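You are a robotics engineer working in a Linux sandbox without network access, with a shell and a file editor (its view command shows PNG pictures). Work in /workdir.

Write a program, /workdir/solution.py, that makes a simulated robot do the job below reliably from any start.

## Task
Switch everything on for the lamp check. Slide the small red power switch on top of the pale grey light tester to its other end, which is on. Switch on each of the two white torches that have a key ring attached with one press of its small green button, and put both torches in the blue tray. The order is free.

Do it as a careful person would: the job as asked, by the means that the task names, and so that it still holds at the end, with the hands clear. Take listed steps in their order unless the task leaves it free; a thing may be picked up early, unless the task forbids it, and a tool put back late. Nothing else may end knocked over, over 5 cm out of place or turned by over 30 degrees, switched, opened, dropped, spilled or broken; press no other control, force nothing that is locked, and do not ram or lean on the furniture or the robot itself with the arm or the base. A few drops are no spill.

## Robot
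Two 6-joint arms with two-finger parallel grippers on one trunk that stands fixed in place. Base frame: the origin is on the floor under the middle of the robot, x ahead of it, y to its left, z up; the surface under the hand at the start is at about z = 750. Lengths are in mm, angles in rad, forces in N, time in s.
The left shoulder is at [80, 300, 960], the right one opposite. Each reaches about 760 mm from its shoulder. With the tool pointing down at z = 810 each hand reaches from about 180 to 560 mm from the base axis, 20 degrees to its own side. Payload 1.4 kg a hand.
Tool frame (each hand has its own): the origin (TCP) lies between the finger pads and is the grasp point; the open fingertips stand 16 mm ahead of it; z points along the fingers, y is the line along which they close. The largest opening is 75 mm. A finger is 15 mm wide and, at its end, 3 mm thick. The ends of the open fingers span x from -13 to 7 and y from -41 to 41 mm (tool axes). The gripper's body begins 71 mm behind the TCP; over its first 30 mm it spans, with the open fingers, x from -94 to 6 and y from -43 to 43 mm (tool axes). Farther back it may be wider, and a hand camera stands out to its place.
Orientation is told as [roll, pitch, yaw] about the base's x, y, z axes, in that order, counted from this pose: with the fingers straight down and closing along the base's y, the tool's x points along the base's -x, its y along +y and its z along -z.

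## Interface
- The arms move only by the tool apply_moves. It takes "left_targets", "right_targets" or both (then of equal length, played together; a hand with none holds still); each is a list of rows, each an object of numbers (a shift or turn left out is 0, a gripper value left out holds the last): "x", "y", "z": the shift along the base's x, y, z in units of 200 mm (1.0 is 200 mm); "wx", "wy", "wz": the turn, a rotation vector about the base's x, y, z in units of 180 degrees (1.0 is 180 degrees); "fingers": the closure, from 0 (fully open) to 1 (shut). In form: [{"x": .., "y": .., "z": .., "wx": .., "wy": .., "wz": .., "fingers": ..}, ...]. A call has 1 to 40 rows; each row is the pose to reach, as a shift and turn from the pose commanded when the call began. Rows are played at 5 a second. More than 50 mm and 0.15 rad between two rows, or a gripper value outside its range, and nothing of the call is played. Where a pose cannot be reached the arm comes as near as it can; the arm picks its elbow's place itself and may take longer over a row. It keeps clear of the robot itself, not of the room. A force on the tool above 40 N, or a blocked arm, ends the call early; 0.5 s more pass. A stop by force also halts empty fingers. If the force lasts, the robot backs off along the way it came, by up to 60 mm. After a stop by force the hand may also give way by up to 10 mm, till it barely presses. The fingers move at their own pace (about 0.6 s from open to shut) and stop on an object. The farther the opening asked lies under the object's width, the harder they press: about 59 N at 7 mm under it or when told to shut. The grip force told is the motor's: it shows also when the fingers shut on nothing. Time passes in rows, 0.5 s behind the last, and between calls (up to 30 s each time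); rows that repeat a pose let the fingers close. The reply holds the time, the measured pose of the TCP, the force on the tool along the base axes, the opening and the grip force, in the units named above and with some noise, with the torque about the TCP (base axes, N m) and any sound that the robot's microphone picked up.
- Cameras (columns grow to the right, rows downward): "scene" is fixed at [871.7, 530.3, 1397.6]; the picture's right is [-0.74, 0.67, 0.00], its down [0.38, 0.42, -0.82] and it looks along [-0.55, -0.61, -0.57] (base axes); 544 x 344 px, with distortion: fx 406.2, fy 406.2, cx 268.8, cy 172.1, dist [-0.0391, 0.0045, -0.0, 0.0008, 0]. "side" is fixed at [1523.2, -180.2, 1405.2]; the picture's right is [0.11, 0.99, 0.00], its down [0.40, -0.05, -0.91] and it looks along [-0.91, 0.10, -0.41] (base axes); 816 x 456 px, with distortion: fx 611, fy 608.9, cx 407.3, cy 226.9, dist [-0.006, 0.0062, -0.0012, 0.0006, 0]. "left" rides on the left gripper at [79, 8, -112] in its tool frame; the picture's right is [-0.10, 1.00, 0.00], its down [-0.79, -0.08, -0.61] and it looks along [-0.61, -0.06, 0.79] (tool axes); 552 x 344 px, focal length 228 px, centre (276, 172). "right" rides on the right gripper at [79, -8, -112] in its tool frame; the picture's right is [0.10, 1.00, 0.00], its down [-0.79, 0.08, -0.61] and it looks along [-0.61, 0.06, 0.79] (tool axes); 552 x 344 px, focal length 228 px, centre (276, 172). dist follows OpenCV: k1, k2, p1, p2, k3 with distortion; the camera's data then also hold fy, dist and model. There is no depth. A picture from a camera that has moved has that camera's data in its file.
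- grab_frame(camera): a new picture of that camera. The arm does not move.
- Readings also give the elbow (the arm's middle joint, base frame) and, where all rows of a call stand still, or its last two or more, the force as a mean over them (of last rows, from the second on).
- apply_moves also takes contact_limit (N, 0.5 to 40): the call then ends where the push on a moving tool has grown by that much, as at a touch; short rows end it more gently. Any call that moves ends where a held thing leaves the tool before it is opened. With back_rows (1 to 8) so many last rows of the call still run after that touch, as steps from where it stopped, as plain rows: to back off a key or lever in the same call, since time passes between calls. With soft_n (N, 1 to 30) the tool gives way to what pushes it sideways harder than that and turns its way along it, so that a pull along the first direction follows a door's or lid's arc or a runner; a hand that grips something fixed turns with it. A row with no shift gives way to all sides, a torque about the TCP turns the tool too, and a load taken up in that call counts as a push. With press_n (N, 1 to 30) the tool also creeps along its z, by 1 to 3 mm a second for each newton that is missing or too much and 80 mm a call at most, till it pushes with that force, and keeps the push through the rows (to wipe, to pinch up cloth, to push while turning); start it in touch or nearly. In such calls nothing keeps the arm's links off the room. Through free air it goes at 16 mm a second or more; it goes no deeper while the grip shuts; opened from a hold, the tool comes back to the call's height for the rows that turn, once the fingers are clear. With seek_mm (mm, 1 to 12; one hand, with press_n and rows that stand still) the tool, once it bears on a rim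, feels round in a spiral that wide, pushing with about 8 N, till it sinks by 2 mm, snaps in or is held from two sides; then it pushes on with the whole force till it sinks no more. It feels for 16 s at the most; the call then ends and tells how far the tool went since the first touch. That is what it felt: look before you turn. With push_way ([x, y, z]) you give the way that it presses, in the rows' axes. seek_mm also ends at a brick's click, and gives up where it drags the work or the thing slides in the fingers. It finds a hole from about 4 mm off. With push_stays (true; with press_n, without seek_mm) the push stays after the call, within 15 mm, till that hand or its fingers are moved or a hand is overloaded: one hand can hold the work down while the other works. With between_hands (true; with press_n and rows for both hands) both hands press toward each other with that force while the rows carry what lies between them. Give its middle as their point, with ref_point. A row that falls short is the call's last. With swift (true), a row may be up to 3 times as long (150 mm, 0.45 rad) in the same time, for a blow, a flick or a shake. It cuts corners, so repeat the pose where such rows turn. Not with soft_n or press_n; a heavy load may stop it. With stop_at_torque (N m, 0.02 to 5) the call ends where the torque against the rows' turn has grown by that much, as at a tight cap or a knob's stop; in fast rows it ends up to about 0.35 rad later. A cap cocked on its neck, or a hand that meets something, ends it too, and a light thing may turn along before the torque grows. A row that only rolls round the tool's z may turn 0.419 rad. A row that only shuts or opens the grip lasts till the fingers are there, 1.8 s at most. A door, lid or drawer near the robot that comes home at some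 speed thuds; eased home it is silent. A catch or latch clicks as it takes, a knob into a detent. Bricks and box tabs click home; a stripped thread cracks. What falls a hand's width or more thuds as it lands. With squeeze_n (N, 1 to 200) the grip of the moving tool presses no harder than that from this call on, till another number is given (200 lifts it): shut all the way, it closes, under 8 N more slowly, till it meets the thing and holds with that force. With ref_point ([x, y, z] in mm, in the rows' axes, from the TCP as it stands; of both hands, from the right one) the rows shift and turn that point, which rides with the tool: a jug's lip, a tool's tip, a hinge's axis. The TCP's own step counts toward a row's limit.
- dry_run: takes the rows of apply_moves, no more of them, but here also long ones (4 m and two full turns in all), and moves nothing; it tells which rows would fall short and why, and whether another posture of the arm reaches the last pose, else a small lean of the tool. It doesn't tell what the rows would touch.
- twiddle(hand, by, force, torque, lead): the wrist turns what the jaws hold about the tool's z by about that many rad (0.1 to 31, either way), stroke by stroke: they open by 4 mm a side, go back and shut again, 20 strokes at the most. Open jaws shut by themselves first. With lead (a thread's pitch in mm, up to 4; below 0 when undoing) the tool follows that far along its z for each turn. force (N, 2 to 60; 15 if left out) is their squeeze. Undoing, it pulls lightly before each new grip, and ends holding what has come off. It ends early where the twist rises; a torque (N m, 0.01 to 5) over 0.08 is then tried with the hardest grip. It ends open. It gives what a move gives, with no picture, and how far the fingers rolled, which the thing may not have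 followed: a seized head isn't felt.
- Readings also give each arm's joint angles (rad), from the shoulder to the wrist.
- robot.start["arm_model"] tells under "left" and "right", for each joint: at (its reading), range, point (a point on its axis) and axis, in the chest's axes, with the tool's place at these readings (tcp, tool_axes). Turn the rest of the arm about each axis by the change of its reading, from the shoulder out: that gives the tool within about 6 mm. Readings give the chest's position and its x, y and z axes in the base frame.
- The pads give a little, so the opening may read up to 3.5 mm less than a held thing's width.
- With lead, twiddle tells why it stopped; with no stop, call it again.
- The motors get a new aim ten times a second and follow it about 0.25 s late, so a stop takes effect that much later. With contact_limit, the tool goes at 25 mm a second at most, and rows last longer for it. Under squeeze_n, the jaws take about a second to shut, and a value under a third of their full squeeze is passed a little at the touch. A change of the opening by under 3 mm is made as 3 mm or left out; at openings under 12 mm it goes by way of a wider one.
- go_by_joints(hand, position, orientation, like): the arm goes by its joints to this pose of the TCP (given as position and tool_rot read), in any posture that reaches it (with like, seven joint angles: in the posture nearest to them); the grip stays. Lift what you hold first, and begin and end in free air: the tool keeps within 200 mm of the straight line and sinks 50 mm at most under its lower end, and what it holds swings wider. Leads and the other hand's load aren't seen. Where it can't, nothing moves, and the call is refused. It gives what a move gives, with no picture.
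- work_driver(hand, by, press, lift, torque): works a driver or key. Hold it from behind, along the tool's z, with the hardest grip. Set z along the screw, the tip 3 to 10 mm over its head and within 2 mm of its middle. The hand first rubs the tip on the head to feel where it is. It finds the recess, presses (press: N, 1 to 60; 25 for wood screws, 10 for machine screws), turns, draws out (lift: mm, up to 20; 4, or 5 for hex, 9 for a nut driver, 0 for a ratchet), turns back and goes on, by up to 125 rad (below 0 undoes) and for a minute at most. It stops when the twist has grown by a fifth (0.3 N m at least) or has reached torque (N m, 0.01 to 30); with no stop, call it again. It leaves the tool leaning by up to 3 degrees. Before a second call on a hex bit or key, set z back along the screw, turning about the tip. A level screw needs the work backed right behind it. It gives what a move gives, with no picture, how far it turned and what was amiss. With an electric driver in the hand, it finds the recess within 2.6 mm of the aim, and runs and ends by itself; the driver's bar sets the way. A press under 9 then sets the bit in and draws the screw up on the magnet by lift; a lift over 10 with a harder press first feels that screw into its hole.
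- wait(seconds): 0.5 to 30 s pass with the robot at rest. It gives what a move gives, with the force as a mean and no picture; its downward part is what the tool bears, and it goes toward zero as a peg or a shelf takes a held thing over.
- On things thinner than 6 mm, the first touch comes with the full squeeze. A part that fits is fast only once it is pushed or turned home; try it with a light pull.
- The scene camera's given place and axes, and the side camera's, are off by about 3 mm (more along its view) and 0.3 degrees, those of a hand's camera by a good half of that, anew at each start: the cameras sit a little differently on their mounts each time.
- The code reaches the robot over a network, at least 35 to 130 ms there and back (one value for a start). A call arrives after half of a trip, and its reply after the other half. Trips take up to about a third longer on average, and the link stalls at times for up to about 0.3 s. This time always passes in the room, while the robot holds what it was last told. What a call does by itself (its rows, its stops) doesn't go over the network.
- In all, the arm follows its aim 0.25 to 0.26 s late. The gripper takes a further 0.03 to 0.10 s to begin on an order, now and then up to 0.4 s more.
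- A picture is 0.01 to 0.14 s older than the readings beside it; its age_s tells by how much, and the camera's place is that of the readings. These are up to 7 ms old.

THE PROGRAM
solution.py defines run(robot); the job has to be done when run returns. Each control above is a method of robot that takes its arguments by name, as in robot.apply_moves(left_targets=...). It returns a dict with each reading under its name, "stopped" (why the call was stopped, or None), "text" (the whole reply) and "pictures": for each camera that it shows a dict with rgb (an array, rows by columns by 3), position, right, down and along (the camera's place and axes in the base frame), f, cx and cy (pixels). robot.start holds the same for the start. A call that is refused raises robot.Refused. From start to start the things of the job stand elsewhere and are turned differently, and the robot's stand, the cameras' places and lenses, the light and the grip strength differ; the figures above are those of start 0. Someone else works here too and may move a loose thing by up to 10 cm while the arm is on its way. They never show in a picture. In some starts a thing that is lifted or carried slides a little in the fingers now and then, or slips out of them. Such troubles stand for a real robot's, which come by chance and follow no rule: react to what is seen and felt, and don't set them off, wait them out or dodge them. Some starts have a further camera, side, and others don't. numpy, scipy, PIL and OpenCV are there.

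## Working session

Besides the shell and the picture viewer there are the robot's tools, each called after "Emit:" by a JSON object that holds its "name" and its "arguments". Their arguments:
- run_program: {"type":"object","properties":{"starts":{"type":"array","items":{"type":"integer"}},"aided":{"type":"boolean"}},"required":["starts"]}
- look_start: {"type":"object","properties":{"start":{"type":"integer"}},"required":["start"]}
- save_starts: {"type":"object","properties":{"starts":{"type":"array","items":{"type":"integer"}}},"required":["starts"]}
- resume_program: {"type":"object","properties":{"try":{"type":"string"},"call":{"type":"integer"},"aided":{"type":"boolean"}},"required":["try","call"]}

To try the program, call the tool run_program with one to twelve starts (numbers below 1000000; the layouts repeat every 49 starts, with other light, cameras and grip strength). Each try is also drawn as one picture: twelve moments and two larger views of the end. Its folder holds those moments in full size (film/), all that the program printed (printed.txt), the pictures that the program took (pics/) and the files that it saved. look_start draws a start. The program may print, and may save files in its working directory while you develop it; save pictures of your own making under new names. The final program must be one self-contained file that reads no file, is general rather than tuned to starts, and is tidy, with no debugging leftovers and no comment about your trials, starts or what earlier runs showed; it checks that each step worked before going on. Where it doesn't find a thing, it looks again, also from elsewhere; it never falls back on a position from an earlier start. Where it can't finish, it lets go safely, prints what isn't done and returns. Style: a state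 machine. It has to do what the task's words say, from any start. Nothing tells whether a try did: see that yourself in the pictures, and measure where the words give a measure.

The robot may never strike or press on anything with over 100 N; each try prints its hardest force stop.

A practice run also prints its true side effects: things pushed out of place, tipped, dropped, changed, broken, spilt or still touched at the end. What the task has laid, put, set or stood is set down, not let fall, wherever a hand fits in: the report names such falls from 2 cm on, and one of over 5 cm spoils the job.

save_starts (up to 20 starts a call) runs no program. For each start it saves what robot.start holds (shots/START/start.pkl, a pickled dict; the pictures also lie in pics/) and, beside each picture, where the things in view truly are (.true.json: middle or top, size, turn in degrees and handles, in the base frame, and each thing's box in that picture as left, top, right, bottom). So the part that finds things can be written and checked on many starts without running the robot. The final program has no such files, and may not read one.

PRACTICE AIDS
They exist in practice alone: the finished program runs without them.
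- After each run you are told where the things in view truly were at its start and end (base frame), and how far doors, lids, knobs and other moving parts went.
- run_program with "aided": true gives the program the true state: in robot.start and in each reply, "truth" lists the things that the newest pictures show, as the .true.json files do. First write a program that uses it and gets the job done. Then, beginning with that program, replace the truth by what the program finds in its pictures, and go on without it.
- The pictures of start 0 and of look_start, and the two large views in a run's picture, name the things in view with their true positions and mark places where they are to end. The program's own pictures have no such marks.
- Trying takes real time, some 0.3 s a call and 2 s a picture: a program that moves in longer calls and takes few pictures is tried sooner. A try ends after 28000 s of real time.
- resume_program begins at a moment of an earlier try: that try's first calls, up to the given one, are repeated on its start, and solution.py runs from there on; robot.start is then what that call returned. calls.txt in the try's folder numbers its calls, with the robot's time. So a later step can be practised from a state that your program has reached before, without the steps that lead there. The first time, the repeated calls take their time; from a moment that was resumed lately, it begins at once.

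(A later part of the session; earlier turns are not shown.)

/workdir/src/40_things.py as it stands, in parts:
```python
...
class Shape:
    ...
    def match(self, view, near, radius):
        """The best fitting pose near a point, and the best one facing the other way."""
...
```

Emit:
{"name": "run_program", "arguments": {"starts": [900034,910031,920031,930026,940027,950013,910041,940033]}}

```text
start 900034: the program ran to its end; ended at 420 s after 251 calls; force stops 0; side effects: none; picture: runs/024_start900034/film.png
truly, at the start (base frame, mm): tester power slider middle [547.0, 171.0, 817.0], slid to 0.0 (shut 0.0, open 10.0); torch middle [510.0, -7.0, 762.0], turned -67.0 degrees; blue parts tray middle [498.0, -299.0, 770.0], turned 90.0 degrees; torch middle [651.0, -103.0, 762.0], turned -110.0 degrees; light tester middle [490.0, 200.0, 781.0], turned -90.0 degrees; press lever middle [639.0, 462.0, 1002.0], turned to -0.0 degrees (shut 0.0, open 100.0); press ram middle [690.0, 420.0, 910.0], slid to -0.0 (shut 0.0, open 52.0); screw jar middle [560.0, 610.0, 780.0], turned 90.0 degrees; mating upper half middle [670.0, 88.0, 757.0], turned 41.0 degrees; torch middle [640.0, 570.0, 762.0], turned 159.0 degrees; hair tie middle [767.0, -412.0, 811.0], turned 90.0 degrees; light module middle [683.0, -70.0, 755.0], turned -92.0 degrees; steel parts dish middle [400.0, 670.0, 767.0], turned 90.0 degrees; light module middle [720.0, -109.0, 755.0], turned -80.0 degrees; tuck box lid middle [770.0, -420.0, 804.0], turned to -0.0 degrees (shut 0.0, open 150.0); lower shell middle [685.0, 49.0, 757.0], turned 71.0 degrees
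truly, at the end (base frame, mm): tester power slider middle [557.0, 171.0, 817.0], slid to 10.0 (shut 0.0, open 10.0); torch middle [457.0, -298.0, 766.0], turned -180.0 degrees; blue parts tray middle [498.0, -299.0, 770.0], turned 90.0 degrees; torch middle [533.0, -277.0, 767.0], turned 104.0 degrees; light tester middle [490.0, 200.0, 781.0], turned -90.0 degrees; press lever middle [639.0, 462.0, 1002.0], turned to -0.0 degrees (shut 0.0, open 100.0); press ram middle [690.0, 420.0, 910.0], slid to -0.0 (shut 0.0, open 52.0); screw jar middle [560.0, 610.0, 780.0], turned 90.0 degrees; mating upper half middle [670.0, 88.0, 757.0], turned 41.0 degrees; torch middle [640.0, 570.0, 762.0], turned 159.0 degrees; steel parts dish middle [400.0, 670.0, 767.0], turned 90.0 degrees; hair tie middle [767.0, -412.0, 811.0], turned 90.0 degrees; light module middle [684.0, -69.0, 755.0], turned -90.0 degrees; lower shell middle [685.0, 49.0, 757.0], turned 71.0 degrees; light module middle [720.0, -109.0, 755.0], turned -80.0 degrees; tuck box lid middle [770.0, -420.0, 804.0], turned to -0.0 degrees (shut 0.0, open 150.0)
truly, parts that move: tester power slider slides from 0 (shut) to 10 (open) mm: 0 at the start, 0 to 10 on the way, 10 at the end; press lever turns from 0 (shut) to 100 (open) degrees: -0 at the start, -0 to -0 on the way, -0 at the end; press ram slides from 0 (shut) to 52 (open) mm: -0 at the start, -0 to -0 on the way, -0 at the end; tuck box lid turns from 0 (shut) to 150 (open) degrees: -0 at the start, -0 to -0 on the way, -0 at the end; screwdriver direction slider slides from 0 (shut) to 7 (open) mm: 0 at the start, 0 to 0 on the way, 0 at the end; torch button slides from 0 (shut) to 1 (open) mm: -0 at the start, -0 to -0 on the way, -0 at the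 end
Trouble: injected drop
Done.

start 910031: the program ran to its end; ended at 383 s after 228 calls; force stops 0; side effects: none; picture: runs/024_start910031/film.png
truly, at the start (base frame, mm): tester power slider middle [547.0, 271.0, 817.0], slid to 0.0 (shut 0.0, open 10.0); torch middle [465.0, 28.0, 762.0], turned -134.0 degrees; blue parts tray middle [498.0, -249.0, 770.0], turned 102.0 degrees; torch middle [588.0, 14.0, 762.0], turned -130.0 degrees; light tester middle [490.0, 300.0, 781.0], turned -90.0 degrees; mating upper half middle [670.0, 188.0, 757.0], turned 41.0 degrees; index card middle [610.0, -520.0, 751.0], turned 90.0 degrees; microfibre cloth middle [398.0, -613.0, 753.0], its own corners [[506.0, -715.0, 753.0], [501.0, -511.0, 753.0], [295.0, -515.0, 753.0], [300.0, -719.0, 754.0]], 100% lying open; lower shell middle [685.0, 149.0, 757.0], turned 71.0 degrees; press ram middle [690.0, 520.0, 910.0], slid to -0.0 (shut 0.0, open 52.0); hair tie middle [767.0, -312.0, 811.0], turned 90.0 degrees; press lever middle [639.0, 562.0, 1002.0], turned to -0.0 degrees (shut 0.0, open 100.0); light module middle [684.0, 89.0, 757.0], turned -131.0 degrees; tuck box lid middle [770.0, -320.0, 804.0], turned to -0.0 degrees (shut 0.0, open 150.0); tuck box middle [767.0, -320.0, 777.0], turned 90.0 degrees; mating upper half middle [730.0, 143.0, 757.0], turned -166.0 degrees
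truly, at the end (base frame, mm): tester power slider middle [557.0, 271.0, 817.0], slid to 10.0 (shut 0.0, open 10.0); torch middle [463.0, -258.0, 766.0], turned -169.0 degrees; blue parts tray middle [499.0, -248.0, 770.0], turned 102.0 degrees; torch middle [529.0, -220.0, 766.0], turned 115.0 degrees; light tester middle [490.0, 300.0, 781.0], turned -90.0 degrees; mating upper half middle [670.0, 188.0, 757.0], turned 41.0 degrees; index card middle [610.0, -520.0, 751.0], turned 90.0 degrees; microfibre cloth middle [398.0, -613.0, 753.0], its own corners [[506.0, -715.0, 753.0], [501.0, -511.0, 753.0], [295.0, -515.0, 753.0], [300.0, -719.0, 754.0]], 100% lying open; lower shell middle [685.0, 149.0, 757.0], turned 71.0 degrees; press ram middle [690.0, 520.0, 910.0], slid to -0.0 (shut 0.0, open 52.0); hair tie middle [767.0, -312.0, 811.0], turned 90.0 degrees; light module middle [684.0, 89.0, 757.0], turned -131.0 degrees; press lever middle [639.0, 562.0, 1002.0], turned to -0.0 degrees (shut 0.0, open 100.0); tuck box lid middle [770.0, -320.0, 804.0], turned to -0.0 degrees (shut 0.0, open 150.0); tuck box middle [767.0, -320.0, 777.0], turned 90.0 degrees; mating upper half middle [730.0, 143.0, 757.0], turned -166.0 degrees
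truly, parts that move: tester power slider slides from 0 (shut) to 10 (open) mm: 0 at the start, 0 to 10 on the way, 10 at the end; press ram slides from 0 (shut) to 52 (open) mm: -0 at the start, -0 to -0 on the way, -0 at the end; press lever turns from 0 (shut) to 100 (open) degrees: -0 at the start, -0 to -0 on the way, -0 at the end; tuck box lid turns from 0 (shut) to 150 (open) degrees: -0 at the start, -0 to -0 on the way, -0 at the end; screwdriver direction slider slides from 0 (shut) to 7 (open) mm: 0 at the start, 0 to 0 on the way, 0 at the end; torch button slides from 0 (shut) to 1 (open) mm: -0 at the start, -0 to 0.7 on the way, -0 at the end
Trouble: injected drop
Done.

start 920031: the program ran to its end; ended at 381 s after 240 calls; force stops 0; side effects: torch was dropped, not set down; torch was let fall 7 cm into its place; picture: runs/024_start920031/film.png
truly, at the start (base frame, mm): tester power slider middle [597.0, 221.0, 817.0], slid to 0.0 (shut 0.0, open 10.0); torch middle [508.0, 78.0, 762.0], turned 166.0 degrees; blue parts tray middle [563.0, -257.0, 770.0], turned -84.0 degrees; torch middle [639.0, -42.0, 762.0], turned -56.0 degrees; light tester middle [540.0, 250.0, 781.0], turned -90.0 degrees; press lever middle [689.0, 512.0, 1002.0], turned to -0.0 degrees (shut 0.0, open 100.0); mating upper half middle [720.0, 138.0, 757.0], turned 41.0 degrees; press ram middle [740.0, 470.0, 910.0], slid to -0.0 (shut 0.0, open 52.0); microfibre cloth middle [448.0, -663.0, 753.0], its own corners [[556.0, -765.0, 753.0], [551.0, -561.0, 753.0], [345.0, -565.0, 753.0], [350.0, -769.0, 754.0]], 100% lying open; index card middle [660.0, -570.0, 751.0], turned 90.0 degrees; lower shell middle [735.0, 99.0, 757.0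], turned 71.0 degrees; hair tie middle [817.0, -362.0, 811.0], turned 90.0 degrees; screw jar middle [610.0, 660.0, 780.0], turned 90.0 degrees; tuck box lid middle [820.0, -370.0, 804.0], turned to -0.0 degrees (shut 0.0, open 150.0); tuck box middle [817.0, -370.0, 777.0], turned 90.0 degrees; steel parts dish middle [450.0, 720.0, 767.0], turned 90.0 degrees
truly, at the end (base frame, mm): tester power slider middle [607.0, 221.0, 817.0], slid to 9.8 (shut 0.0, open 10.0); torch middle [512.0, -299.0, 769.0], turned 71.0 degrees; blue parts tray middle [563.0, -257.0, 770.0], turned -85.0 degrees; torch middle [601.0, -252.0, 766.0], turned -161.0 degrees; light tester middle [540.0, 250.0, 781.0], turned -90.0 degrees; mating upper half middle [720.0, 138.0, 757.0], turned 41.0 degrees; press lever middle [689.0, 512.0, 1002.0], turned to -0.0 degrees (shut 0.0, open 100.0); press ram middle [740.0, 470.0, 910.0], slid to -0.0 (shut 0.0, open 52.0); microfibre cloth middle [448.0, -663.0, 753.0], its own corners [[556.0, -765.0, 753.0], [551.0, -561.0, 753.0], [345.0, -565.0, 753.0], [350.0, -769.0, 754.0]], 100% lying open; index card middle [660.0, -570.0, 751.0], turned 90.0 degrees; lower shell middle [735.0, 99.0, 757.0], turned 71.0 degrees; hair tie middle [817.0, -362.0, 811.0], turned 90.0 degrees; screw jar middle [610.0, 660.0, 780.0], turned 90.0 degrees; tuck box lid middle [820.0, -370.0, 804.0], turned to -0.0 degrees (shut 0.0, open 150.0); light module middle [734.0, 39.0, 757.0], turned -131.0 degrees; tuck box middle [817.0, -370.0, 777.0], turned 90.0 degrees
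truly, parts that move: tester power slider slides from 0 (shut) to 10 (open) mm: 0 at the start, 0 to 9.8 on the way, 9.8 at the end; press lever turns from 0 (shut) to 100 (open) degrees: -0 at the start, -0 to -0 on the way, -0 at the end; press ram slides from 0 (shut) to 52 (open) mm: -0 at the start, -0 to -0 on the way, -0 at the end; tuck box lid turns from 0 (shut) to 150 (open) degrees: -0 at the start, -0 to -0 on the way, -0 at the end; screwdriver direction slider slides from 0 (shut) to 7 (open) mm: 0 at the start, 0 to 0 on the way, 0 at the end; torch button slides from 0 (shut) to 1 (open) mm: -0 at the start, -0 to -0 on the way, -0 at the end
Trouble: injected drop
Done.

start 930026: the program ran to its end; ended at 564 s after 359 calls; force stops 0; side effects: none; picture: runs/024_start930026/film.png
truly, at the start (base frame, mm): tester power slider middle [597.0, 271.0, 817.0], slid to 0.0 (shut 0.0, open 10.0); torch middle [459.0, 136.0, 762.0], turned 95.0 degrees; blue parts tray middle [560.0, -134.0, 770.0], turned -120.0 degrees; torch middle [606.0, 153.0, 762.0], turned 114.0 degrees; light tester middle [540.0, 300.0, 781.0], turned -90.0 degrees; microfibre cloth middle [448.0, -613.0, 753.0], its own corners [[556.0, -715.0, 753.0], [551.0, -511.0, 753.0], [345.0, -515.0, 753.0], [350.0, -719.0, 754.0]], 100% lying open; mating upper half middle [720.0, 188.0, 757.0], turned 41.0 degrees; index card middle [660.0, -520.0, 751.0], turned 90.0 degrees; lower shell middle [735.0, 149.0, 757.0], turned 71.0 degrees; press ram middle [740.0, 520.0, 910.0], slid to -0.0 (shut 0.0, open 52.0); press lever middle [689.0, 562.0, 1002.0], turned to -0.0 degrees (shut 0.0, open 100.0); light module middle [734.0, 89.0, 757.0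], turned -131.0 degrees; hair tie middle [817.0, -312.0, 811.0], turned 90.0 degrees; tuck box lid middle [820.0, -320.0, 804.0], turned to -0.0 degrees (shut 0.0, open 150.0); mating upper half middle [780.0, 143.0, 757.0], turned -166.0 degrees; tuck box middle [817.0, -320.0, 777.0], turned 90.0 degrees
truly, at the end (base frame, mm): tester power slider middle [607.0, 271.0, 817.0], slid to 10.0 (shut 0.0, open 10.0); torch middle [524.0, -124.0, 766.0], turned 59.0 degrees; blue parts tray middle [551.0, -136.0, 770.0], turned -121.0 degrees; torch middle [579.0, -156.0, 766.0], turned 149.0 degrees; light tester middle [540.0, 300.0, 781.0], turned -90.0 degrees; microfibre cloth middle [448.0, -613.0, 753.0], its own corners [[556.0, -715.0, 753.0], [551.0, -511.0, 753.0], [345.0, -515.0, 753.0], [350.0, -719.0, 754.0]], 100% lying open; mating upper half middle [720.0, 188.0, 757.0], turned 41.0 degrees; index card middle [660.0, -520.0, 751.0], turned 90.0 degrees; lower shell middle [735.0, 149.0, 757.0], turned 71.0 degrees; press ram middle [740.0, 520.0, 910.0], slid to -0.0 (shut 0.0, open 52.0); press lever middle [689.0, 562.0, 1002.0], turned to -0.0 degrees (shut 0.0, open 100.0); light module middle [734.0, 89.0, 757.0], turned -131.0 degrees; hair tie middle [817.0, -312.0, 811.0], turned 90.0 degrees; mating upper half middle [780.0, 143.0, 757.0], turned -166.0 degrees; tuck box lid middle [820.0, -320.0, 804.0], turned to -0.0 degrees (shut 0.0, open 150.0); mating upper half middle [799.0, 185.0, 755.0], turned 161.0 degrees
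truly, parts that move: tester power slider slides from 0 (shut) to 10 (open) mm: 0 at the start, 0 to 10 on the way, 10 at the end; press ram slides from 0 (shut) to 52 (open) mm: -0 at the start, -0 to -0 on the way, -0 at the end; press lever turns from 0 (shut) to 100 (open) degrees: -0 at the start, -0 to -0 on the way, -0 at the end; tuck box lid turns from 0 (shut) to 150 (open) degrees: -0 at the start, -0 to -0 on the way, -0 at the end; torch button slides from 0 (shut) to 1 (open) mm: -0 at the start, -0 to -0 on the way, -0 at the end
Trouble: the left arm was stopped: stopped in row 2 (left hand): the held thing left the tool; the commanded pose is now the measured one
Trouble: the hand did not get into its place
Done.

start 940027: the program ran to its end; ended at 772 s after 483 calls; force stops 0; side effects: none; picture: runs/024_start940027/film.png
truly, at the start (base frame, mm): tester power slider middle [597.0, 171.0, 817.0], slid to 0.0 (shut 0.0, open 10.0); torch middle [529.0, 45.0, 762.0], turned -134.0 degrees; blue parts tray middle [479.0, -300.0, 770.0], turned 118.0 degrees; torch middle [627.0, 108.0, 762.0], turned -1.0 degrees; light tester middle [540.0, 200.0, 781.0], turned -90.0 degrees; press lever middle [689.0, 462.0, 1002.0], turned to -0.0 degrees (shut 0.0, open 100.0); press ram middle [740.0, 420.0, 910.0], slid to -0.0 (shut 0.0, open 52.0); screw jar middle [610.0, 610.0, 780.0], turned 90.0 degrees; steel parts dish middle [450.0, 670.0, 767.0], turned 90.0 degrees; mating upper half middle [720.0, 88.0, 757.0], turned 41.0 degrees; torch middle [690.0, 570.0, 762.0], turned 159.0 degrees; light module middle [731.0, -70.0, 755.0], turned -96.0 degrees; index card middle [660.0, -620.0, 751.0], turned 90.0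 degrees; hair tie middle [817.0, -412.0, 811.0], turned 90.0 degrees; microfibre cloth middle [448.0, -713.0, 753.0], its own corners [[556.0, -815.0, 753.0], [551.0, -611.0, 753.0], [345.0, -615.0, 753.0], [350.0, -819.0, 754.0]], 100% lying open; light module middle [770.0, -109.0, 755.0], turned -80.0 degrees
truly, at the end (base frame, mm): tester power slider middle [610.0, 171.0, 817.0], slid to 8.4 (shut 0.0, open 10.0); torch middle [510.0, -284.0, 767.0], turned 104.0 degrees; blue parts tray middle [476.0, -301.0, 770.0], turned 118.0 degrees; torch middle [440.0, -316.0, 766.0], turned -75.0 degrees; light tester middle [544.0, 200.0, 781.0], turned -90.0 degrees; press lever middle [689.0, 462.0, 1002.0], turned to -0.0 degrees (shut 0.0, open 100.0); press ram middle [740.0, 420.0, 910.0], slid to -0.0 (shut 0.0, open 52.0); screw jar middle [610.0, 610.0, 780.0], turned 90.0 degrees; steel parts dish middle [450.0, 670.0, 767.0], turned 90.0 degrees; mating upper half middle [720.0, 88.0, 757.0], turned 41.0 degrees; torch middle [690.0, 570.0, 762.0], turned 159.0 degrees; light module middle [731.0, -70.0, 755.0], turned -96.0 degrees; microfibre cloth middle [448.0, -713.0, 753.0], its own corners [[556.0, -815.0, 753.0], [551.0, -611.0, 753.0], [345.0, -615.0, 753.0], [350.0, -819.0, 754.0]], 100% lying open; index card middle [660.0, -620.0, 751.0], turned 90.0 degrees; hair tie middle [817.0, -412.0, 811.0], turned 90.0 degrees; lower shell middle [735.0, 49.0, 757.0], turned 71.0 degrees
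truly, parts that move: tester power slider slides from 0 (shut) to 10 (open) mm: 0 at the start, 0 to 8.4 on the way, 8.4 at the end; press lever turns from 0 (shut) to 100 (open) degrees: -0 at the start, -0 to -0 on the way, -0 at the end; press ram slides from 0 (shut) to 52 (open) mm: -0 at the start, -0 to -0 on the way, -0 at the end; tuck box lid turns from 0 (shut) to 150 (open) degrees: -0 at the start, -0 to -0 on the way, -0 at the end; torch button slides from 0 (shut) to 1 (open) mm: -0 at the start, -0 to 0.4 on the way, -0 at the end
Trouble: the tester is not where it was
Trouble: the tester is not where it was
Trouble: the tester is not where it was
Trouble: the tester is not where it was
Trouble: the tester is not where it was
Trouble: injected drop
Trouble: the left arm was stopped: stopped in row 4 (left hand): the held thing left the tool; the commanded pose is now the measured one
Not done: the tester is not switched on

start 950013: the program ran to its end; ended at 507 s after 277 calls; force stops 0; side effects: light tester was pushed out of place; picture: runs/024_start950013/film.png
truly, at the start (base frame, mm): tester power slider middle [497.0, 271.0, 817.0], slid to 0.0 (shut 0.0, open 10.0); torch middle [374.0, 215.0, 762.0], turned 58.0 degrees; blue parts tray middle [361.0, -96.0, 770.0], turned -120.0 degrees; torch middle [508.0, -9.0, 762.0], turned 126.0 degrees; light tester middle [440.0, 300.0, 781.0], turned -90.0 degrees; mating upper half middle [620.0, 188.0, 757.0], turned 41.0 degrees; index card middle [560.0, -520.0, 751.0], turned 90.0 degrees; lower shell middle [635.0, 149.0, 757.0], turned 71.0 degrees; hair tie middle [717.0, -312.0, 811.0], turned 90.0 degrees; press ram middle [640.0, 520.0, 910.0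], slid to -0.0 (shut 0.0, open 52.0); tuck box lid middle [720.0, -320.0, 804.0], turned to -0.0 degrees (shut 0.0, open 150.0); tuck box middle [717.0, -320.0, 777.0], turned 90.0 degrees; microfibre cloth middle [348.0, -613.0, 753.0], its own corners [[456.0, -715.0, 753.0], [451.0, -511.0, 753.0], [245.0, -515.0, 753.0], [250.0, -719.0, 754.0]], 100% lying open; light module middle [634.0, 89.0, 757.0], turned -131.0 degrees; press lever middle [589.0, 562.0, 1002.0], turned to -0.0 degrees (shut 0.0, open 100.0); mating upper half middle [680.0, 143.0, 757.0], turned -166.0 degrees
truly, at the end (base frame, mm): tester power slider middle [599.0, 259.0, 817.0], slid to 10.0 (shut 0.0, open 10.0); torch middle [329.0, -78.0, 766.0], turned -136.0 degrees; blue parts tray middle [361.0, -96.0, 770.0], turned -120.0 degrees; torch middle [392.0, -115.0, 766.0], turned -121.0 degrees; light tester middle [532.0, 288.0, 781.0], turned -90.0 degrees; mating upper half middle [620.0, 188.0, 757.0], turned 41.0 degrees; lower shell middle [635.0, 149.0, 757.0], turned 71.0 degrees; index card middle [560.0, -520.0, 751.0], turned 90.0 degrees; hair tie middle [717.0, -312.0, 811.0], turned 90.0 degrees; press ram middle [640.0, 520.0, 910.0], slid to -0.0 (shut 0.0, open 52.0); tuck box lid middle [720.0, -320.0, 804.0], turned to -0.0 degrees (shut 0.0, open 150.0); light module middle [634.0, 89.0, 757.0], turned -131.0 degrees; tuck box middle [717.0, -320.0, 777.0], turned 90.0 degrees; mating upper half middle [699.0, 185.0, 755.0], turned 161.0 degrees; mating upper half middle [680.0, 143.0, 757.0], turned -166.0 degrees; press lever middle [589.0, 562.0, 1002.0], turned to -0.0 degrees (shut 0.0, open 100.0)
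truly, parts that move: tester power slider slides from 0 (shut) to 10 (open) mm: 0 at the start, 0 to 10 on the way, 10 at the end; press ram slides from 0 (shut) to 52 (open) mm: -0 at the start, -0 to -0 on the way, -0 at the end; tuck box lid turns from 0 (shut) to 150 (open) degrees: -0 at the start, -0 to -0 on the way, -0 at the end; press lever turns from 0 (shut) to 100 (open) degrees: -0 at the start, -0 to -0 on the way, -0 at the end; screwdriver direction slider slides from 0 (shut) to 7 (open) mm: 0 at the start, 0 to 0 on the way, 0 at the end; screwdriver run key slides from 0 (shut) to 2 (open) mm: -0 at the start, -0 to -0 on the way, -0 at the end; torch button slides from 0 (shut) to 1 (open) mm: -0 at the start, -0 to -0 on the way, -0 at the end
Trouble: the tester is not where it was
Trouble: the tester is not where it was
Trouble: the tester is not where it was
Trouble: the tester is not where it was
Trouble: the torch is not where it was
Done.

start 910041: the program ran to its end; ended at 529 s after 301 calls; force stops 0; side effects: torch was dropped, not set down; torch was let fall 8 cm into its place; picture: runs/024_start910041/film.png
truly, at the start (base frame, mm): tester power slider middle [497.0, 221.0, 817.0], slid to 0.0 (shut 0.0, open 10.0); torch middle [390.0, -23.0, 762.0], turned -17.0 degrees; blue parts tray middle [444.0, -291.0, 770.0], turned 164.0 degrees; torch middle [549.0, -59.0, 762.0], turned 74.0 degrees; light tester middle [440.0, 250.0, 781.0], turned -90.0 degrees; press ram middle [640.0, 470.0, 910.0], slid to -0.0 (shut 0.0, open 52.0); mating upper half middle [620.0, 138.0, 757.0], turned 41.0 degrees; press lever middle [589.0, 512.0, 1002.0], turned to -0.0 degrees (shut 0.0, open 100.0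); hair tie middle [717.0, -362.0, 811.0], turned 90.0 degrees; lower shell middle [635.0, 99.0, 757.0], turned 71.0 degrees; tuck box lid middle [720.0, -370.0, 804.0], turned to -0.0 degrees (shut 0.0, open 150.0); index card middle [560.0, -570.0, 751.0], turned 90.0 degrees; tuck box middle [717.0, -370.0, 777.0], turned 90.0 degrees; mating upper half middle [699.0, 135.0, 755.0], turned 161.0 degrees; mating upper half middle [680.0, 93.0, 757.0], turned -166.0 degrees; light module middle [634.0, 39.0, 757.0], turned -131.0 degrees
truly, at the end (base frame, mm): tester power slider middle [507.0, 221.0, 817.0], slid to 9.4 (shut 0.0, open 10.0); torch middle [399.0, -166.0, 762.0], turned -19.0 degrees; blue parts tray middle [444.0, -291.0, 770.0], turned 164.0 degrees; torch middle [462.0, -256.0, 766.0], turned 31.0 degrees; light tester middle [440.0, 250.0, 781.0], turned -90.0 degrees; press ram middle [640.0, 470.0, 910.0], slid to -0.0 (shut 0.0, open 52.0); mating upper half middle [620.0, 138.0, 757.0], turned 41.0 degrees; press lever middle [589.0, 512.0, 1002.0], turned to -0.0 degrees (shut 0.0, open 100.0); hair tie middle [717.0, -362.0, 811.0], turned 90.0 degrees; lower shell middle [635.0, 99.0, 757.0], turned 71.0 degrees; tuck box lid middle [720.0, -370.0, 804.0], turned to -0.0 degrees (shut 0.0, open 150.0); index card middle [560.0, -570.0, 751.0], turned 90.0 degrees; tuck box middle [717.0, -370.0, 777.0], turned 90.0 degrees; mating upper half middle [699.0, 135.0, 755.0], turned 161.0 degrees; mating upper half middle [680.0, 93.0, 757.0], turned -166.0 degrees; light module middle [634.0, 39.0, 757.0], turned -131.0 degrees
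truly, parts that move: tester power slider slides from 0 (shut) to 10 (open) mm: 0 at the start, 0 to 9.4 on the way, 9.4 at the end; press ram slides from 0 (shut) to 52 (open) mm: -0 at the start, -0 to -0 on the way, -0 at the end; press lever turns from 0 (shut) to 100 (open) degrees: -0 at the start, -0 to -0 on the way, -0 at the end; tuck box lid turns from 0 (shut) to 150 (open) degrees: -0 at the start, -0 to -0 on the way, -0 at the end; torch button slides from 0 (shut) to 1 (open) mm: -0 at the start, -0 to -0 on the way, -0 at the end; screwdriver run key slides from 0 (shut) to 2 (open) mm: -0 at the start, -0 to -0 on the way, -0 at the end; screwdriver direction slider slides from 0 (shut) to 7 (open) mm: 0 at the start, 0 to 0 on the way, 0 at the end
Trouble: injected drop
Not done: 1 of the torches not found

start 940033: the program ran to its end; ended at 397 s after 246 calls; force stops 0; side effects: none; picture: runs/024_start940033/film.png
truly, at the start (base frame, mm): tester power slider middle [547.0, 221.0, 817.0], slid to 0.0 (shut 0.0, open 10.0); torch middle [459.0, 50.0, 762.0], turned -165.0 degrees; blue parts tray middle [427.0, -326.0, 770.0], turned -142.0 degrees; torch middle [599.0, 150.0, 762.0], turned -66.0 degrees; light tester middle [490.0, 250.0, 781.0], turned -90.0 degrees; press ram middle [690.0, 470.0, 910.0], slid to -0.0 (shut 0.0, open 52.0); mating upper half middle [670.0, 138.0, 757.0], turned 41.0 degrees; press lever middle [639.0, 512.0, 1002.0], turned to -0.0 degrees (shut 0.0, open 100.0); index card middle [610.0, -570.0, 751.0], turned 90.0 degrees; lower shell middle [685.0, 99.0, 757.0], turned 71.0 degrees; hair tie middle [767.0, -362.0, 811.0], turned 90.0 degrees; tuck box lid middle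 [770.0, -370.0, 804.0], turned to -0.0 degrees (shut 0.0, open 150.0); microfibre cloth middle [398.0, -663.0, 753.0], its own corners [[506.0, -765.0, 753.0], [501.0, -561.0, 753.0], [295.0, -565.0, 753.0], [300.0, -769.0, 754.0]], 100% lying open; tuck box middle [767.0, -370.0, 777.0], turned 90.0 degrees; light module middle [684.0, 39.0, 757.0], turned -131.0 degrees; mating upper half middle [749.0, 135.0, 755.0], turned 161.0 degrees
truly, at the end (base frame, mm): tester power slider middle [571.0, 220.0, 817.0], slid to 10.0 (shut 0.0, open 10.0); torch middle [401.0, -290.0, 767.0], turned 123.0 degrees; blue parts tray middle [427.0, -326.0, 770.0], turned -142.0 degrees; torch middle [436.0, -376.0, 766.0], turned -112.0 degrees; light tester middle [504.0, 248.0, 781.0], turned -90.0 degrees; press ram middle [690.0, 470.0, 910.0], slid to -0.0 (shut 0.0, open 52.0); mating upper half middle [670.0, 138.0, 757.0], turned 41.0 degrees; press lever middle [639.0, 512.0, 1002.0], turned to -0.0 degrees (shut 0.0, open 100.0); lower shell middle [685.0, 99.0, 757.0], turned 71.0 degrees; index card middle [610.0, -570.0, 751.0], turned 90.0 degrees; hair tie middle [767.0, -362.0, 811.0], turned 90.0 degrees; microfibre cloth middle [398.0, -663.0, 753.0], its own corners [[506.0, -765.0, 753.0], [501.0, -561.0, 753.0], [295.0, -565.0, 753.0], [300.0, -769.0, 754.0]], 100% lying open; tuck box lid middle [770.0, -370.0, 804.0], turned to -0.0 degrees (shut 0.0, open 150.0); tuck box middle [767.0, -370.0, 777.0], turned 90.0 degrees; screw jar middle [560.0, 660.0, 780.0], turned 90.0 degrees; light module middle [684.0, 39.0, 757.0], turned -131.0 degrees
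truly, parts that move: tester power slider slides from 0 (shut) to 10 (open) mm: 0 at the start, 0 to 10 on the way, 10 at the end; press ram slides from 0 (shut) to 52 (open) mm: -0 at the start, -0 to -0 on the way, -0 at the end; press lever turns from 0 (shut) to 100 (open) degrees: -0 at the start, -0 to -0 on the way, -0 at the end; tuck box lid turns from 0 (shut) to 150 (open) degrees: -0 at the start, -0 to -0 on the way, -0 at the end; torch button slides from 0 (shut) to 1 (open) mm: -0 at the start, -0 to -0 on the way, -0 at the end
Trouble: injected drop
Done.
```

```bash
cd /workdir && echo 940027; grep -v cand runs/024_start940027/dbg.txt | cut -c1-190 | sed -n 1,75p
```

```text
940027
/workdir/runs/024_start940027
chart scene 2 (array([-3.2, -1.9, -2.7]), array([-0.04, -0.19, -0.15]))
chart side 2 (array([-1.2,  2.5,  3.7]), array([ 0.11, -0.12,  0.12]))
[0] survey
    [(array([539.2, 200.1, 750. ]), -0.0), (array([ 478.6, -300. ,  750. ]), -151.6), (array([625.3, 109. , 750. ]), -1.2), (array([530.2,  46.4, 750. ]), -134.6)] [False, False]
[32] choose
[32] slide
   tester [538.4 199.9 750. ] -0.0 0.94 (array([596.6, 171.3, 812. ]), 1.2, 1.0) True 16
   tester [538.1 199.8 750. ] 0.0 0.89 (array([596.9, 171.4, 812. ]), 1.8, 1.0) True 21
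   tester [537.7 200.1 750. ] -0.7 0.61 (array([596.6, 171.4, 812. ]), 2.3, 1.0) True 28
   miss [ 0.7 -1.7  0. ] [-0.1 -0.3  0.6]
   bear [ -0.  -0. -17.] [-3.   1.5 -4.2] [0.2 0.8 0. ] lead [-63.  14. -73.] [-3.6, 1.0, 15.1] 10.9
   bear [  5.  -0. -17.] [-0.2  2.5 -3.2] [0.2 0.3 0.2] lead [-30.  11. -64.] [-5.8, 0.3, 15.7] 10.9
   gone 2.8 1.7
   bear [  5.  -0. -17.] [-2.8  2.6 -3.3] [0.2 0.6 0.2] lead [-27.  11. -65.] [-10.8, 2.1, 15.9] 10.9
   gone 3.0 1.6
   bear [  6.5  -0.  -17. ] [-2.7  2.9 -3.3] [0.3 0.7 0.3] lead [-17.  10. -61.] [-10.5, 1.3, 15.5] 10.9
   gone 3.3 1.5
   bear [  8.  -0. -17.] [-2.6  2.8 -3.3] [0.3 0.4 0.4] lead [ -6.  10. -57.] [-15.0, 2.4, 15.8] 10.9
   gone 3.7 1.6
   bear [  9.5  -0.  -17. ] [-2.3  2.8 -3.1] [0.3 0.5 0.4] lead [  4.  10. -52.] [-10.8, 0.7, 16.8] 10.9
   gone 4.4 2.0
   bear [ 11.  -0. -17.] [-2.2  3.  -2.8] [0.3 0.4 0.4] lead [ 14.  10. -48.] [-9.2, 0.3, 17.0] 10.9
   gone 5.2 2.4
   bear [ 12.5  -0.  -17. ] [-2.2  2.9 -2.6] [0.3 0.6 0.4] lead [ 24.  10. -43.] [-14.1, 0.4, 15.6] 10.9
   gone 6.0 2.9
   bear [ 14.  -0. -17.] [-1.5  2.9 -2.2] [0.3 0.5 0.5] lead [ 33.  10. -37.] [-14.3, -0.2, 16.6] 10.9
   gone 7.5 4.1
   bear [ 15.5  -0.  -17. ] [ 6.   2.6 -1.8] [-0.1 -1.1  0.5] lead [ 36.  11. -32.] [-7.0, -1.2, 15.1] 10.9
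   gone 16.5 13.1
   bear [ 4.  -0.  -8.5] [-1.5  1.9 -1.5] [0.2 0.2 0.4] lead [ -2.   4. -30.] [-8.2, 1.4, 7.5] 10.9
   bear [ 2.5 -0.   0. ] [-0.3  1.5  0.3] [ 0.1 -0.   0.3] lead [17. -2.  9.] [-0.4, -0.6, 1.0] 10.9
   tester [542.9 199.4 750. ] 0.1 0.95 (array([609.6, 170.9, 812. ]), 9.7, 1.0) True 47
[89] choose
[89] slide
   tester [542.4 199.4 750. ] -0.0 0.87 (array([609.4, 170.9, 812. ]), 10.0, 1.0) True 49
   tester [542.1 198.4 750. ] 0.7 0.81 (array([609.6, 170.9, 812. ]), 10.2, 1.0) True 54
   tester [543.7 200.3 750. ] 8.4 0.12 False True 60
Trouble: the tester is not where it was
[103] recover
[106] survey
    [(array([544.1, 199.4, 750. ]), 0.0), (array([ 478.8, -299.8,  750. ]), -151.6), (array([625.3, 108.9, 750. ]), -1.4), (array([530.2,  46.4, 750. ]), -134.4)] [False, False]
[131] choose
[131] slide
   tester [542.7 199.2 750. ] 0.1 0.95 (array([609.5, 170.8, 812. ]), 9.8, 1.0) True 79
   tester [542.1 199.4 750. ] -0.3 0.84 (array([609.9, 171. , 812. ]), 10.9, 1.0) True 83
   tester [541.7 194.2 750. ] 2.7 0.13 False True 87
Trouble: the tester is not where it was
[149] recover
[153] survey
    [(array([543.4, 199.4, 750. ]), 0.1), (array([ 478.6, -299.8,  750. ]), 28.3), (array([625.3, 108.9, 750. ]), -1.3), (array([529.7,  45.1, 750. ]), -133.9)] [False, False]
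[177] choose
[177] slide
   tester [542.7 199.5 750. ] -0.1 0.87 (array([609.7, 170.8, 812. ]), 10.0, 1.0) True 106
   tester [541.9 199.4 750. ] -0.3 0.85 (array([609.7, 170.9, 812. ]), 10.9, 1.0) True 110
   tester [542.6 200.3 750. ] 2.8 0.11 False True 114
Trouble: the tester is not where it was
[196] recover
[199] survey
    [(array([543.5, 199.4, 750. ]), 0.0), (array([ 478.9, -299.7,  750. ]), -151.6), (array([625.3, 108.9, 750. ]), -1.3), (array([530.3,  46.5, 750. ]), -134.5)] [False, False]
[224] choose
[224] slide
   tester [542.8 199.3 750. ] 0.1 0.95 (array([609.7, 170.9, 812. ]), 9.8, 1.0) True 133
   tester [542.1 199.4 750. ] -0.2 0.81 (array([609.7, 170.9, 812. ]), 10.7, 1.0) True 137
   tester [540.9 193.9 750. ] -0.9 0.09 False True 144
Trouble: the tester is not where it was
[247] recover
[250] survey
    [(array([543.3, 199.4, 750. ]), 0.1), (array([ 478.9, -299.8,  750. ]), -151.6), (array([625.3, 108.9, 750. ]), -1.2), (array([530.4,  46.4, 750. ]), -134.6)] [False, False]
[275] choose
[275] slide
   tester [542.8 199.3 750. ] 0.0 0.94 (array([609.7, 170.7, 812. ]), 9.9, 1.0) True 163
   tester [542.1 199.1 750. ] 0.1 0.82 (array([609.6, 170.9, 812. ]), 10.5, 1.0) True 168
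   tester [542.3 194.2 750. ] 8.2 0.11 False True 175
Trouble: the tester is not where it was
```

```bash
cd /workdir && echo 950013; grep -v cand runs/024_start950013/dbg.txt | cut -c1-190 | sed -n 1,75p; echo 940033;  grep -v cand runs/024_start940033/dbg.txt | cut -c1-190 | sed -n 1,40p
```

```text
950013
/workdir/runs/024_start950013
chart scene 2 (array([-4.3, -1.6,  5. ]), array([-0.1 , -0.02,  0.1 ]))
chart side 2 (array([0.5, 5.4, 2.5]), array([-0.22, -0.13,  0.33]))
[0] survey
    [(array([438.9, 300.8, 750. ]), -1.1), (array([359.5, -96.3, 750. ]), 149.9), (array([373.6, 215.7, 750. ]), 57.7), (array([505.9,  -9.3, 750. ]), 125.5)] [False, False]
[34] choose
[34] slide
   tester [388.9 360.8 750. ] 10.4 0.0 False True 16
Trouble: the tester is not where it was
[43] recover
[46] survey
    [(array([438.9, 300.7, 750. ]), -1.0), (array([359.6, -96.3, 750. ]), 149.9), (array([506. ,  -9.3, 750. ]), 125.4), (array([373.4, 215.6, 750. ]), 57.8)] [False, False]
[70] choose
[70] slide
   tester [436.3 307.4 750. ] -10.4 0.32 False True 34
Trouble: the tester is not where it was
[80] recover
[83] survey
    [(array([438.9, 300.7, 750. ]), -1.1), (array([359.6, -96.4, 750. ]), -30.0), (array([372.1, 214.7, 750. ]), 58.5), (array([507.2, -10. , 750. ]), 125.7)] [False, False]
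[108] choose
[108] slide
   tester [436.8 306.7 750. ] -9.1 0.31 False True 52
Trouble: the tester is not where it was
[117] recover
[121] survey
    [(array([438.8, 300.8, 750. ]), -1.1), (array([359.6, -96.2, 750. ]), 150.0), (array([373.5, 215.5, 750. ]), 57.8), (array([507.2, -10. , 750. ]), 125.8)] [False, False]
[145] choose
[145] slide
   tester [439.  299.6 750. ] -0.3 0.94 (array([496.1, 271. , 812. ]), 0.2, 1.0) True 70
   tester [438.9 299.9 750. ] -0.5 0.89 (array([496.1, 271. , 812. ]), 0.4, 1.0) True 74
   tester [438.6 299.7 750. ] -0.6 0.74 (array([496.1, 271. , 812. ]), 0.8, 1.0) True 79
   miss [-0.6 -1.2  0.1] [-0.1  0.1 -0. ]
   bear [ -0.  -0. -23.] [-1.2 -1.2 -3.3] [-0.5  0.4  0.6] lead [-38.  -5. -59.] [0.2, 0.7, 21.1] 11.4
   bear [  5.  -0. -23.] [ 9.4 -1.4 -3.3] [-0.9 -2.2  0.5] lead [-11.  -8. -55.] [-2.9, 1.2, 21.0] 11.4
   gone 10.6 9.5
   bear [  5.  -0. -23.] [-0.4 -1.2 -3.4] [-0.7 -0.4  0.9] lead [ -2.  -8. -58.] [-8.9, 0.2, 21.3] 11.4
   gone 11.4 10.0
   bear [  6.5  -0.  -23. ] [-0.8 -1.6 -3.2] [-0.6  0.1  0.9] lead [ 10.  -8. -56.] [-5.3, 0.5, 22.1] 11.4
   gone 11.8 10.0
   bear [  8.  -0. -23.] [-0.5 -0.4 -3.2] [-0.6  0.   1.1] lead [ 21. -10. -54.] [-7.3, -0.3, 21.6] 11.4
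   gone 12.5 10.4
   bear [  9.5  -0.1 -23. ] [-0.7 -0.2 -3.2] [-0.6  0.1  1.1] lead [ 32. -11. -51.] [-10.1, 0.1, 22.5] 11.4
   gone 13.0 10.6
   bear [ 11.   -0.1 -23. ] [-0.7 -0.1 -3.1] [-0.6  0.1  1.1] lead [ 43. -12. -48.] [-9.6, -0.4, 22.3] 11.4
   gone 13.5 10.7
   bear [ 12.5  -0.1 -23. ] [-0.8 -0.4 -3. ] [-0.5  0.1  1.1] lead [ 54. -12. -44.] [-11.3, 0.4, 22.4] 11.4
   gone 13.9 10.8
   bear [ 14.   -0.1 -23. ] [-0.8 -0.  -2.9] [-0.6  0.1  1.1] lead [ 65. -13. -40.] [-11.2, 0.9, 23.1] 11.4
   gone 14.3 10.9
   bear [ 15.5  -0.1 -23. ] [-0.7 -0.  -2.8] [-0.5  0.1  1.1] lead [ 76. -14. -35.] [-16.7, 0.6, 21.3] 11.4
   gone 14.8 11.1
   bear [ 17.   -0.1 -23. ] [-0.9  0.1 -2.8] [-0.5  0.1  1. ] lead [ 87. -15. -30.] [-15.1, 0.4, 21.7] 11.4
   gone 15.1 11.0
   bear [ 18.5  -0.1 -23. ] [-0.7  0.6 -2.7] [-0.5  0.   1.1] lead [ 97. -16. -24.] [-15.0, -0.2, 22.5] 11.4
   gone 15.6 11.2
   bear [ 20.   -0.1 -23. ] [ 80.1 -10.5  -2.6] [ -3.4 -18.1   0.5] lead [ 26.  -5. -18.] [-10.1, 0.7, 7.8] 11.2
   gone 97.0 92.6
   bear [  4.   -0.  -11.5] [ 7.2 -9.4 -1.8] [-2.5 -4.9  0.7] lead [-10.   6. -40.] [-0.2, -1.3, 10.1] 11.2
   bear [ 2.5 -0.   0. ] [ 7.4 -8.8  0.4] [-2.4 -4.6  0.5] lead [-3.  9.  1.] [-4.8, 0.0, -1.6] 11.2
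   tester [438.5 289.6 750. ] 0.9 0.29 False True 101
Trouble: the tester is not where it was
[203] recover
[207] survey
    [(array([531.4, 289.4, 750. ]), -2.0), (array([359.5, -96.3, 750. ]), -30.0), (array([373.6, 212.5, 750. ]), 50.6), (array([505.9,  -9.3, 750. ]), 125.5)] [False, False]
[231] choose
[231] slide
   tester [529.  287.3 750. ] -0.3 0.67 (array([597.9, 258.3, 812. ]), 12.1, 1.0) True 119
[242] choose
   plan press left [ 8.  0. -0.] ease 0.3
Trouble: the torch is not where it was
[247] recover
[250] survey
    [(array([531.4, 289.4, 750. ]), -2.0), (array([359.5, -96.3, 750. ]), -30.0), (array([373.6, 212.5, 750. ]), 50.3), (array([507.2, -10.1, 750. ]), 125.7)] [False, False]
[276] choose
   plan press left [ 8.  0. -0.] ease 0.3
940033
/workdir/runs/024_start940033
chart scene 2 (array([-5.9,  0.8, -3.2]), array([-0.  , -0.14, -0.29]))
chart side 2 (array([-3.7,  4.6,  2.9]), array([ 0.06, -0.07,  0.09]))
[0] survey
    [(array([489.5, 250.7, 750. ]), -1.2), (array([ 426.8, -326.8,  750. ]), 127.6), (array([459.5,  49.5, 750. ]), -164.6), (array([599. , 149.6, 750. ]), -66.5)] [False, False]
[33] choose
[33] slide
   tester [488.8 249.1 750. ] 0.1 0.99 (array([546.7, 220.3, 812. ]), 0.9, 1.0) True 16
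   tester [488.7 249.2 750. ] -0.1 0.88 (array([546.6, 220.5, 812. ]), 0.9, 1.0) True 20
   tester [488.5 249.3 750. ] -0.2 0.79 (array([546.6, 220.5, 812. ]), 1.2, 1.0) True 25
   miss [ 0.4 -1.5 -0.1] [ 0.1  0.1 -0.3]
   bear [ -0.  -0. -17.] [-1.5  1.3 -2.4] [ 0.1  0.3 -0. ] lead [-47.   7. -56.] [-1.3, 0.1, 15.7] 10.9
   bear [  5.   0. -17.] [-0.1  1.2 -2. ] [ 0.2 -0.1  0.1] lead [-11.   5. -49.] [-3.4, 0.4, 15.9] 10.9
   gone 1.4 -0.0
   bear [  6.5   0.  -17. ] [-0.8  2.  -2.1] [0.2 0.1 0.2] lead [  1.   4. -46.] [-11.3, 0.3, 15.7] 10.9
   gone 2.1 0.3
   bear [  8.   0. -17.] [-1.   2.2 -2. ] [0.2 0.1 0.2] lead [ 13.   4. -42.] [-11.5, 1.9, 15.6] 10.9
   gone 2.6 0.5
   bear [  9.5   0.  -17. ] [-0.8  1.9 -1.7] [0.2 0.  0.4] lead [ 24.   4. -38.] [-12.7, 1.0, 15.8] 10.9
   gone 3.3 0.9
   bear [ 11.   0. -17.] [-0.2  2.1 -1.4] [0.2 0.  0.4] lead [ 34.   3. -34.] [-12.3, 0.9, 15.4] 10.9
   gone 4.6 1.9
   bear [ 12.5   0.  -17. ] [-0.1  1.7 -1.6] [ 0.2 -0.1  0.3] lead [ 44.   4. -29.] [-17.6, 1.9, 15.5] 10.9
   gone 6.0 2.9
   bear [ 14.   0. -17.] [ 1.2  1.9 -1.1] [ 0.2 -0.1  0.4] lead [ 54.   3. -24.] [-5.3, 0.9, 16.9] 10.9
   gone 8.7 5.6
   bear [ 14.   0. -17.] [-0.4  1.9 -1.4] [ 0.2 -0.2  0.4] lead [ 55.   4. -24.] [-17.7, 1.6, 15.9] 10.9
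   gone 9.8 6.4
   bear [ 15.5   0.  -17. ] [14.8  1.  -1.4] [-0.2 -3.   0.6] lead [ 50.   4. -18.] [-16.5, 0.5, 13.8] 10.9
   gone 26.1 22.7
   bear [ 4.   0.  -8.5] [-1.2  0.8 -0.7] [0.2 0.  0.4] lead [  7.   2. -24.] [-9.2, 0.5, 7.2] 10.9
   bear [2.5 0.  0. ] [1.1 0.1 0.4] [ 0.1 -0.4  0.5] lead [17. -0.  7.] [-5.0, 0.7, -1.0] 10.9
   tester [503.  247.5 750. ] 0.4 0.9 (array([571.2, 219. , 812. ]), 11.0, 1.0) True 44
[84] choose
   plan pick left [180.   0.  10.] ease 0.3
   sight [459.4  49.7 750. ] -165.0 fit 1.0 contrast 0.77 ring 1.0 slot 0.35 glow 0.98 True 46
[88] pick
   sight [459.3  49.7 750. ] -165.1 fit 0.95 contrast 0.64 ring 0.98 slot 0.29 glow 1.21 True 51
   sight [459.4  49.8 750. ] -164.9 fit 0.88 contrast 0.56 ring 1.0 slot 0.26 glow 1.24 True 56
   miss [-0.2 -0.4  0.2] [-0.   0.2 -0.3]
```

```bash
cd /workdir && python - <<'EOF'
import glob,re
for d in sorted(glob.glob('runs/01[789]_*')+glob.glob('runs/02[34]_*'),key=lambda d:(int(d.split('start')[1]),d)):
    T=open(d+'/dbg.txt').read().split('\n')
    seq=[];f=None;z=None
    for l in T:
        m=re.match(r'\s+bear \[([^\]]*)\] \[([^\]]*)\]',l)
        if m:
            v=[float(x) for x in m[1].split()]; f=(v[0]**2+v[1]**2)**.5
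            if z is None: z=float(m[2].split()[2])
        m=re.match(r'\s+gone (\S+) (\S+)',l)
        if m: seq.append(f'{f:.0f}:{float(m[1]):.0f}')
    tr=re.findall(r'tester \[.*\]\), (\S+), ',"\n".join(T))
    print(d[5:].ljust(17),z,' '.join(seq)[:110],'|',tr[0],tr[-1])
EOF
```

```text
017_start1        -2.5 5:3 5:7 5:11 5:11 6:12 8:13 | 0.7 10.9
017_start3        -3.2 5:2 5:2 6:3 8:5 8:7 10:8 10:9 11:11 11:14 | 0.2 11.0
017_start4        -2.7 5:7 5:11 5:12 6:12 8:13 | 0.4 10.4
018_start5        -4.8 5:3 5:4 6:6 6:7 8:10 8:11 10:14 | 0.8 10.4
018_start6        -6.7 5:3 5:4 6:6 6:8 8:13 | 0.9 11.2
023_start6        -6.5 5:2 5:3 6:4 8:6 8:6 10:8 10:9 11:11 11:12 12:15 | 1.0 11.1
018_start9        -5.1 5:2 5:3 7:3 8:4 10:4 11:5 13:5 14:6 16:6 5:3 5:3 6:4 6:5 8:6 8:7 10:7 11:8 12:9 14:10 16:11 17:13 17:14 | 0.6 10.8
018_start10       -4.0 5:4 5:7 5:12 | 1.2 11.1
017_start11       -4.2 5:4 5:5 6:8 6:9 8:11 8:12 10:13 | 1.3 11.3
018_start12       -2.4 5:9 5:11 5:11 6:12 8:12 10:13 | 0.7 10.7
018_start13       -3.2 5:2 5:2 6:6 6:8 6:10 6:11 6:12 | 0.4 10.7
017_start14       -6.1 5:3 5:6 5:10 5:12 | 0.8 10.9
018_start15       -2.3 5:2 6:2 8:3 10:4 11:6 12:7 12:8 14:10 14:11 16:14 | 0.4 10.5
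018_start16       -1.1 5:2 5:3 6:5 6:5 8:7 8:8 10:10 10:12 10:14 | 0.3 10.8
017_start17       -2.0 5:2 5:5 5:7 5:10 5:12 6:12 | 1.0 11.3
018_start17       -2.3 5:2 5:2 6:4 8:5 10:8 10:8 11:11 11:12 12:14 | 1.2 11.2
018_start18       -4.4 5:3 5:5 5:6 6:11 6:13 | 1.1 11.2
018_start19       -3.4 5:2 5:3 6:6 6:10 6:12 | 0.5 10.7
018_start20       -3.6 5:2 5:2 6:3 8:4 10:5 11:6 12:7 14:9 14:10 16:13 16:15 | 0.7 10.8
017_start21       -3.8 5:5 5:11 5:12 | 1.5 11.7
019_start22       -5.0 5:5 5:12 | 0.7 10.7
019_start23       -3.4 5:2 6:2 8:3 10:5 11:6 11:8 12:9 12:11 12:12 14:14 | 0.5 10.5
019_start24       -4.3 5:4 5:8 5:12 | 0.7 10.9
019_start25       -5.2 5:3 5:5 5:7 5:9 5:10 5:11 6:13 | 0.6 10.4
019_start26       -3.9 5:3 5:4 5:6 5:7 6:11 6:12 | 1.0 10.8
023_start26       -4.1 5:2 5:3 6:5 6:6 6:8 8:10 8:11 10:14 | 0.9 10.8
017_start27       -0.8 5:1 7:3 7:4 8:4 10:6 11:7 11:8 13:11 13:12 14:14 | 0.5 10.7
023_start27       -0.9 5:2 5:2 7:7 7:12 | 0.7 10.6
019_start28       -3.0 5:3 5:4 6:6 6:7 8:10 8:11 8:13 | 0.8 10.7
023_start28       -3.2 5:2 5:2 6:4 8:6 8:6 10:8 10:9 11:12 11:14 | 0.6 10.6
019_start29       -4.9 5:3 5:3 6:4 8:6 10:8 10:8 11:10 11:11 12:14 | 1.3 11.6
019_start4917     -2.2 5:3 5:3 6:5 6:6 8:8 8:9 10:10 10:12 11:13 | 1.0 11.2
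019_start49006    -6.1 5:2 5:2 6:4 6:6 8:8 8:10 8:11 8:13 | 0.7 10.8
023_start49006    -6.2 5:2 5:3 6:7 6:8 6:12 6:13 | 0.6 10.7
019_start98009    -5.2 5:5 5:11 5:12 | 0.9 11.2
019_start343002   -0.1 5:11 5:12 | 1.1 11.7
023_start343002   0.3 5:2 5:3 6:4 8:6 10:8 10:9 10:12 10:14 | 1.1 11.5
019_start735000   -4.1 5:2 5:2 6:3 8:8 8:13 | 1.3 11.3
024_start900034   0.0 5:2 5:3 6:4 8:7 8:8 10:12 10:15 | 1.1 11.0
024_start910031   -3.2 5:2 5:2 6:3 8:5 10:6 11:9 11:10 12:14 | 0.9 11.2
024_start910041   -3.4 5:2 5:2 6:2 8:4 8:4 10:6 10:6 11:8 12:9 14:10 16:13 16:13 | 0.6 10.1
024_start920031   -5.2 5:3 5:4 6:7 6:10 6:13 | 0.6 10.7
024_start930026   -6.1 5:4 5:7 5:10 5:13 | 1.1 11.2
024_start940027   -4.2 5:3 5:3 6:3 8:4 10:4 11:5 12:6 14:8 16:16 | 1.2 10.5
024_start940033   -2.4 5:1 6:2 8:3 10:3 11:5 12:6 14:9 14:10 16:26 | 0.9 11.0
024_start950013   -3.3 5:11 5:11 6:12 8:12 10:13 11:14 13:14 14:14 16:15 17:15 19:16 20:97 | 0.2 12.1
```

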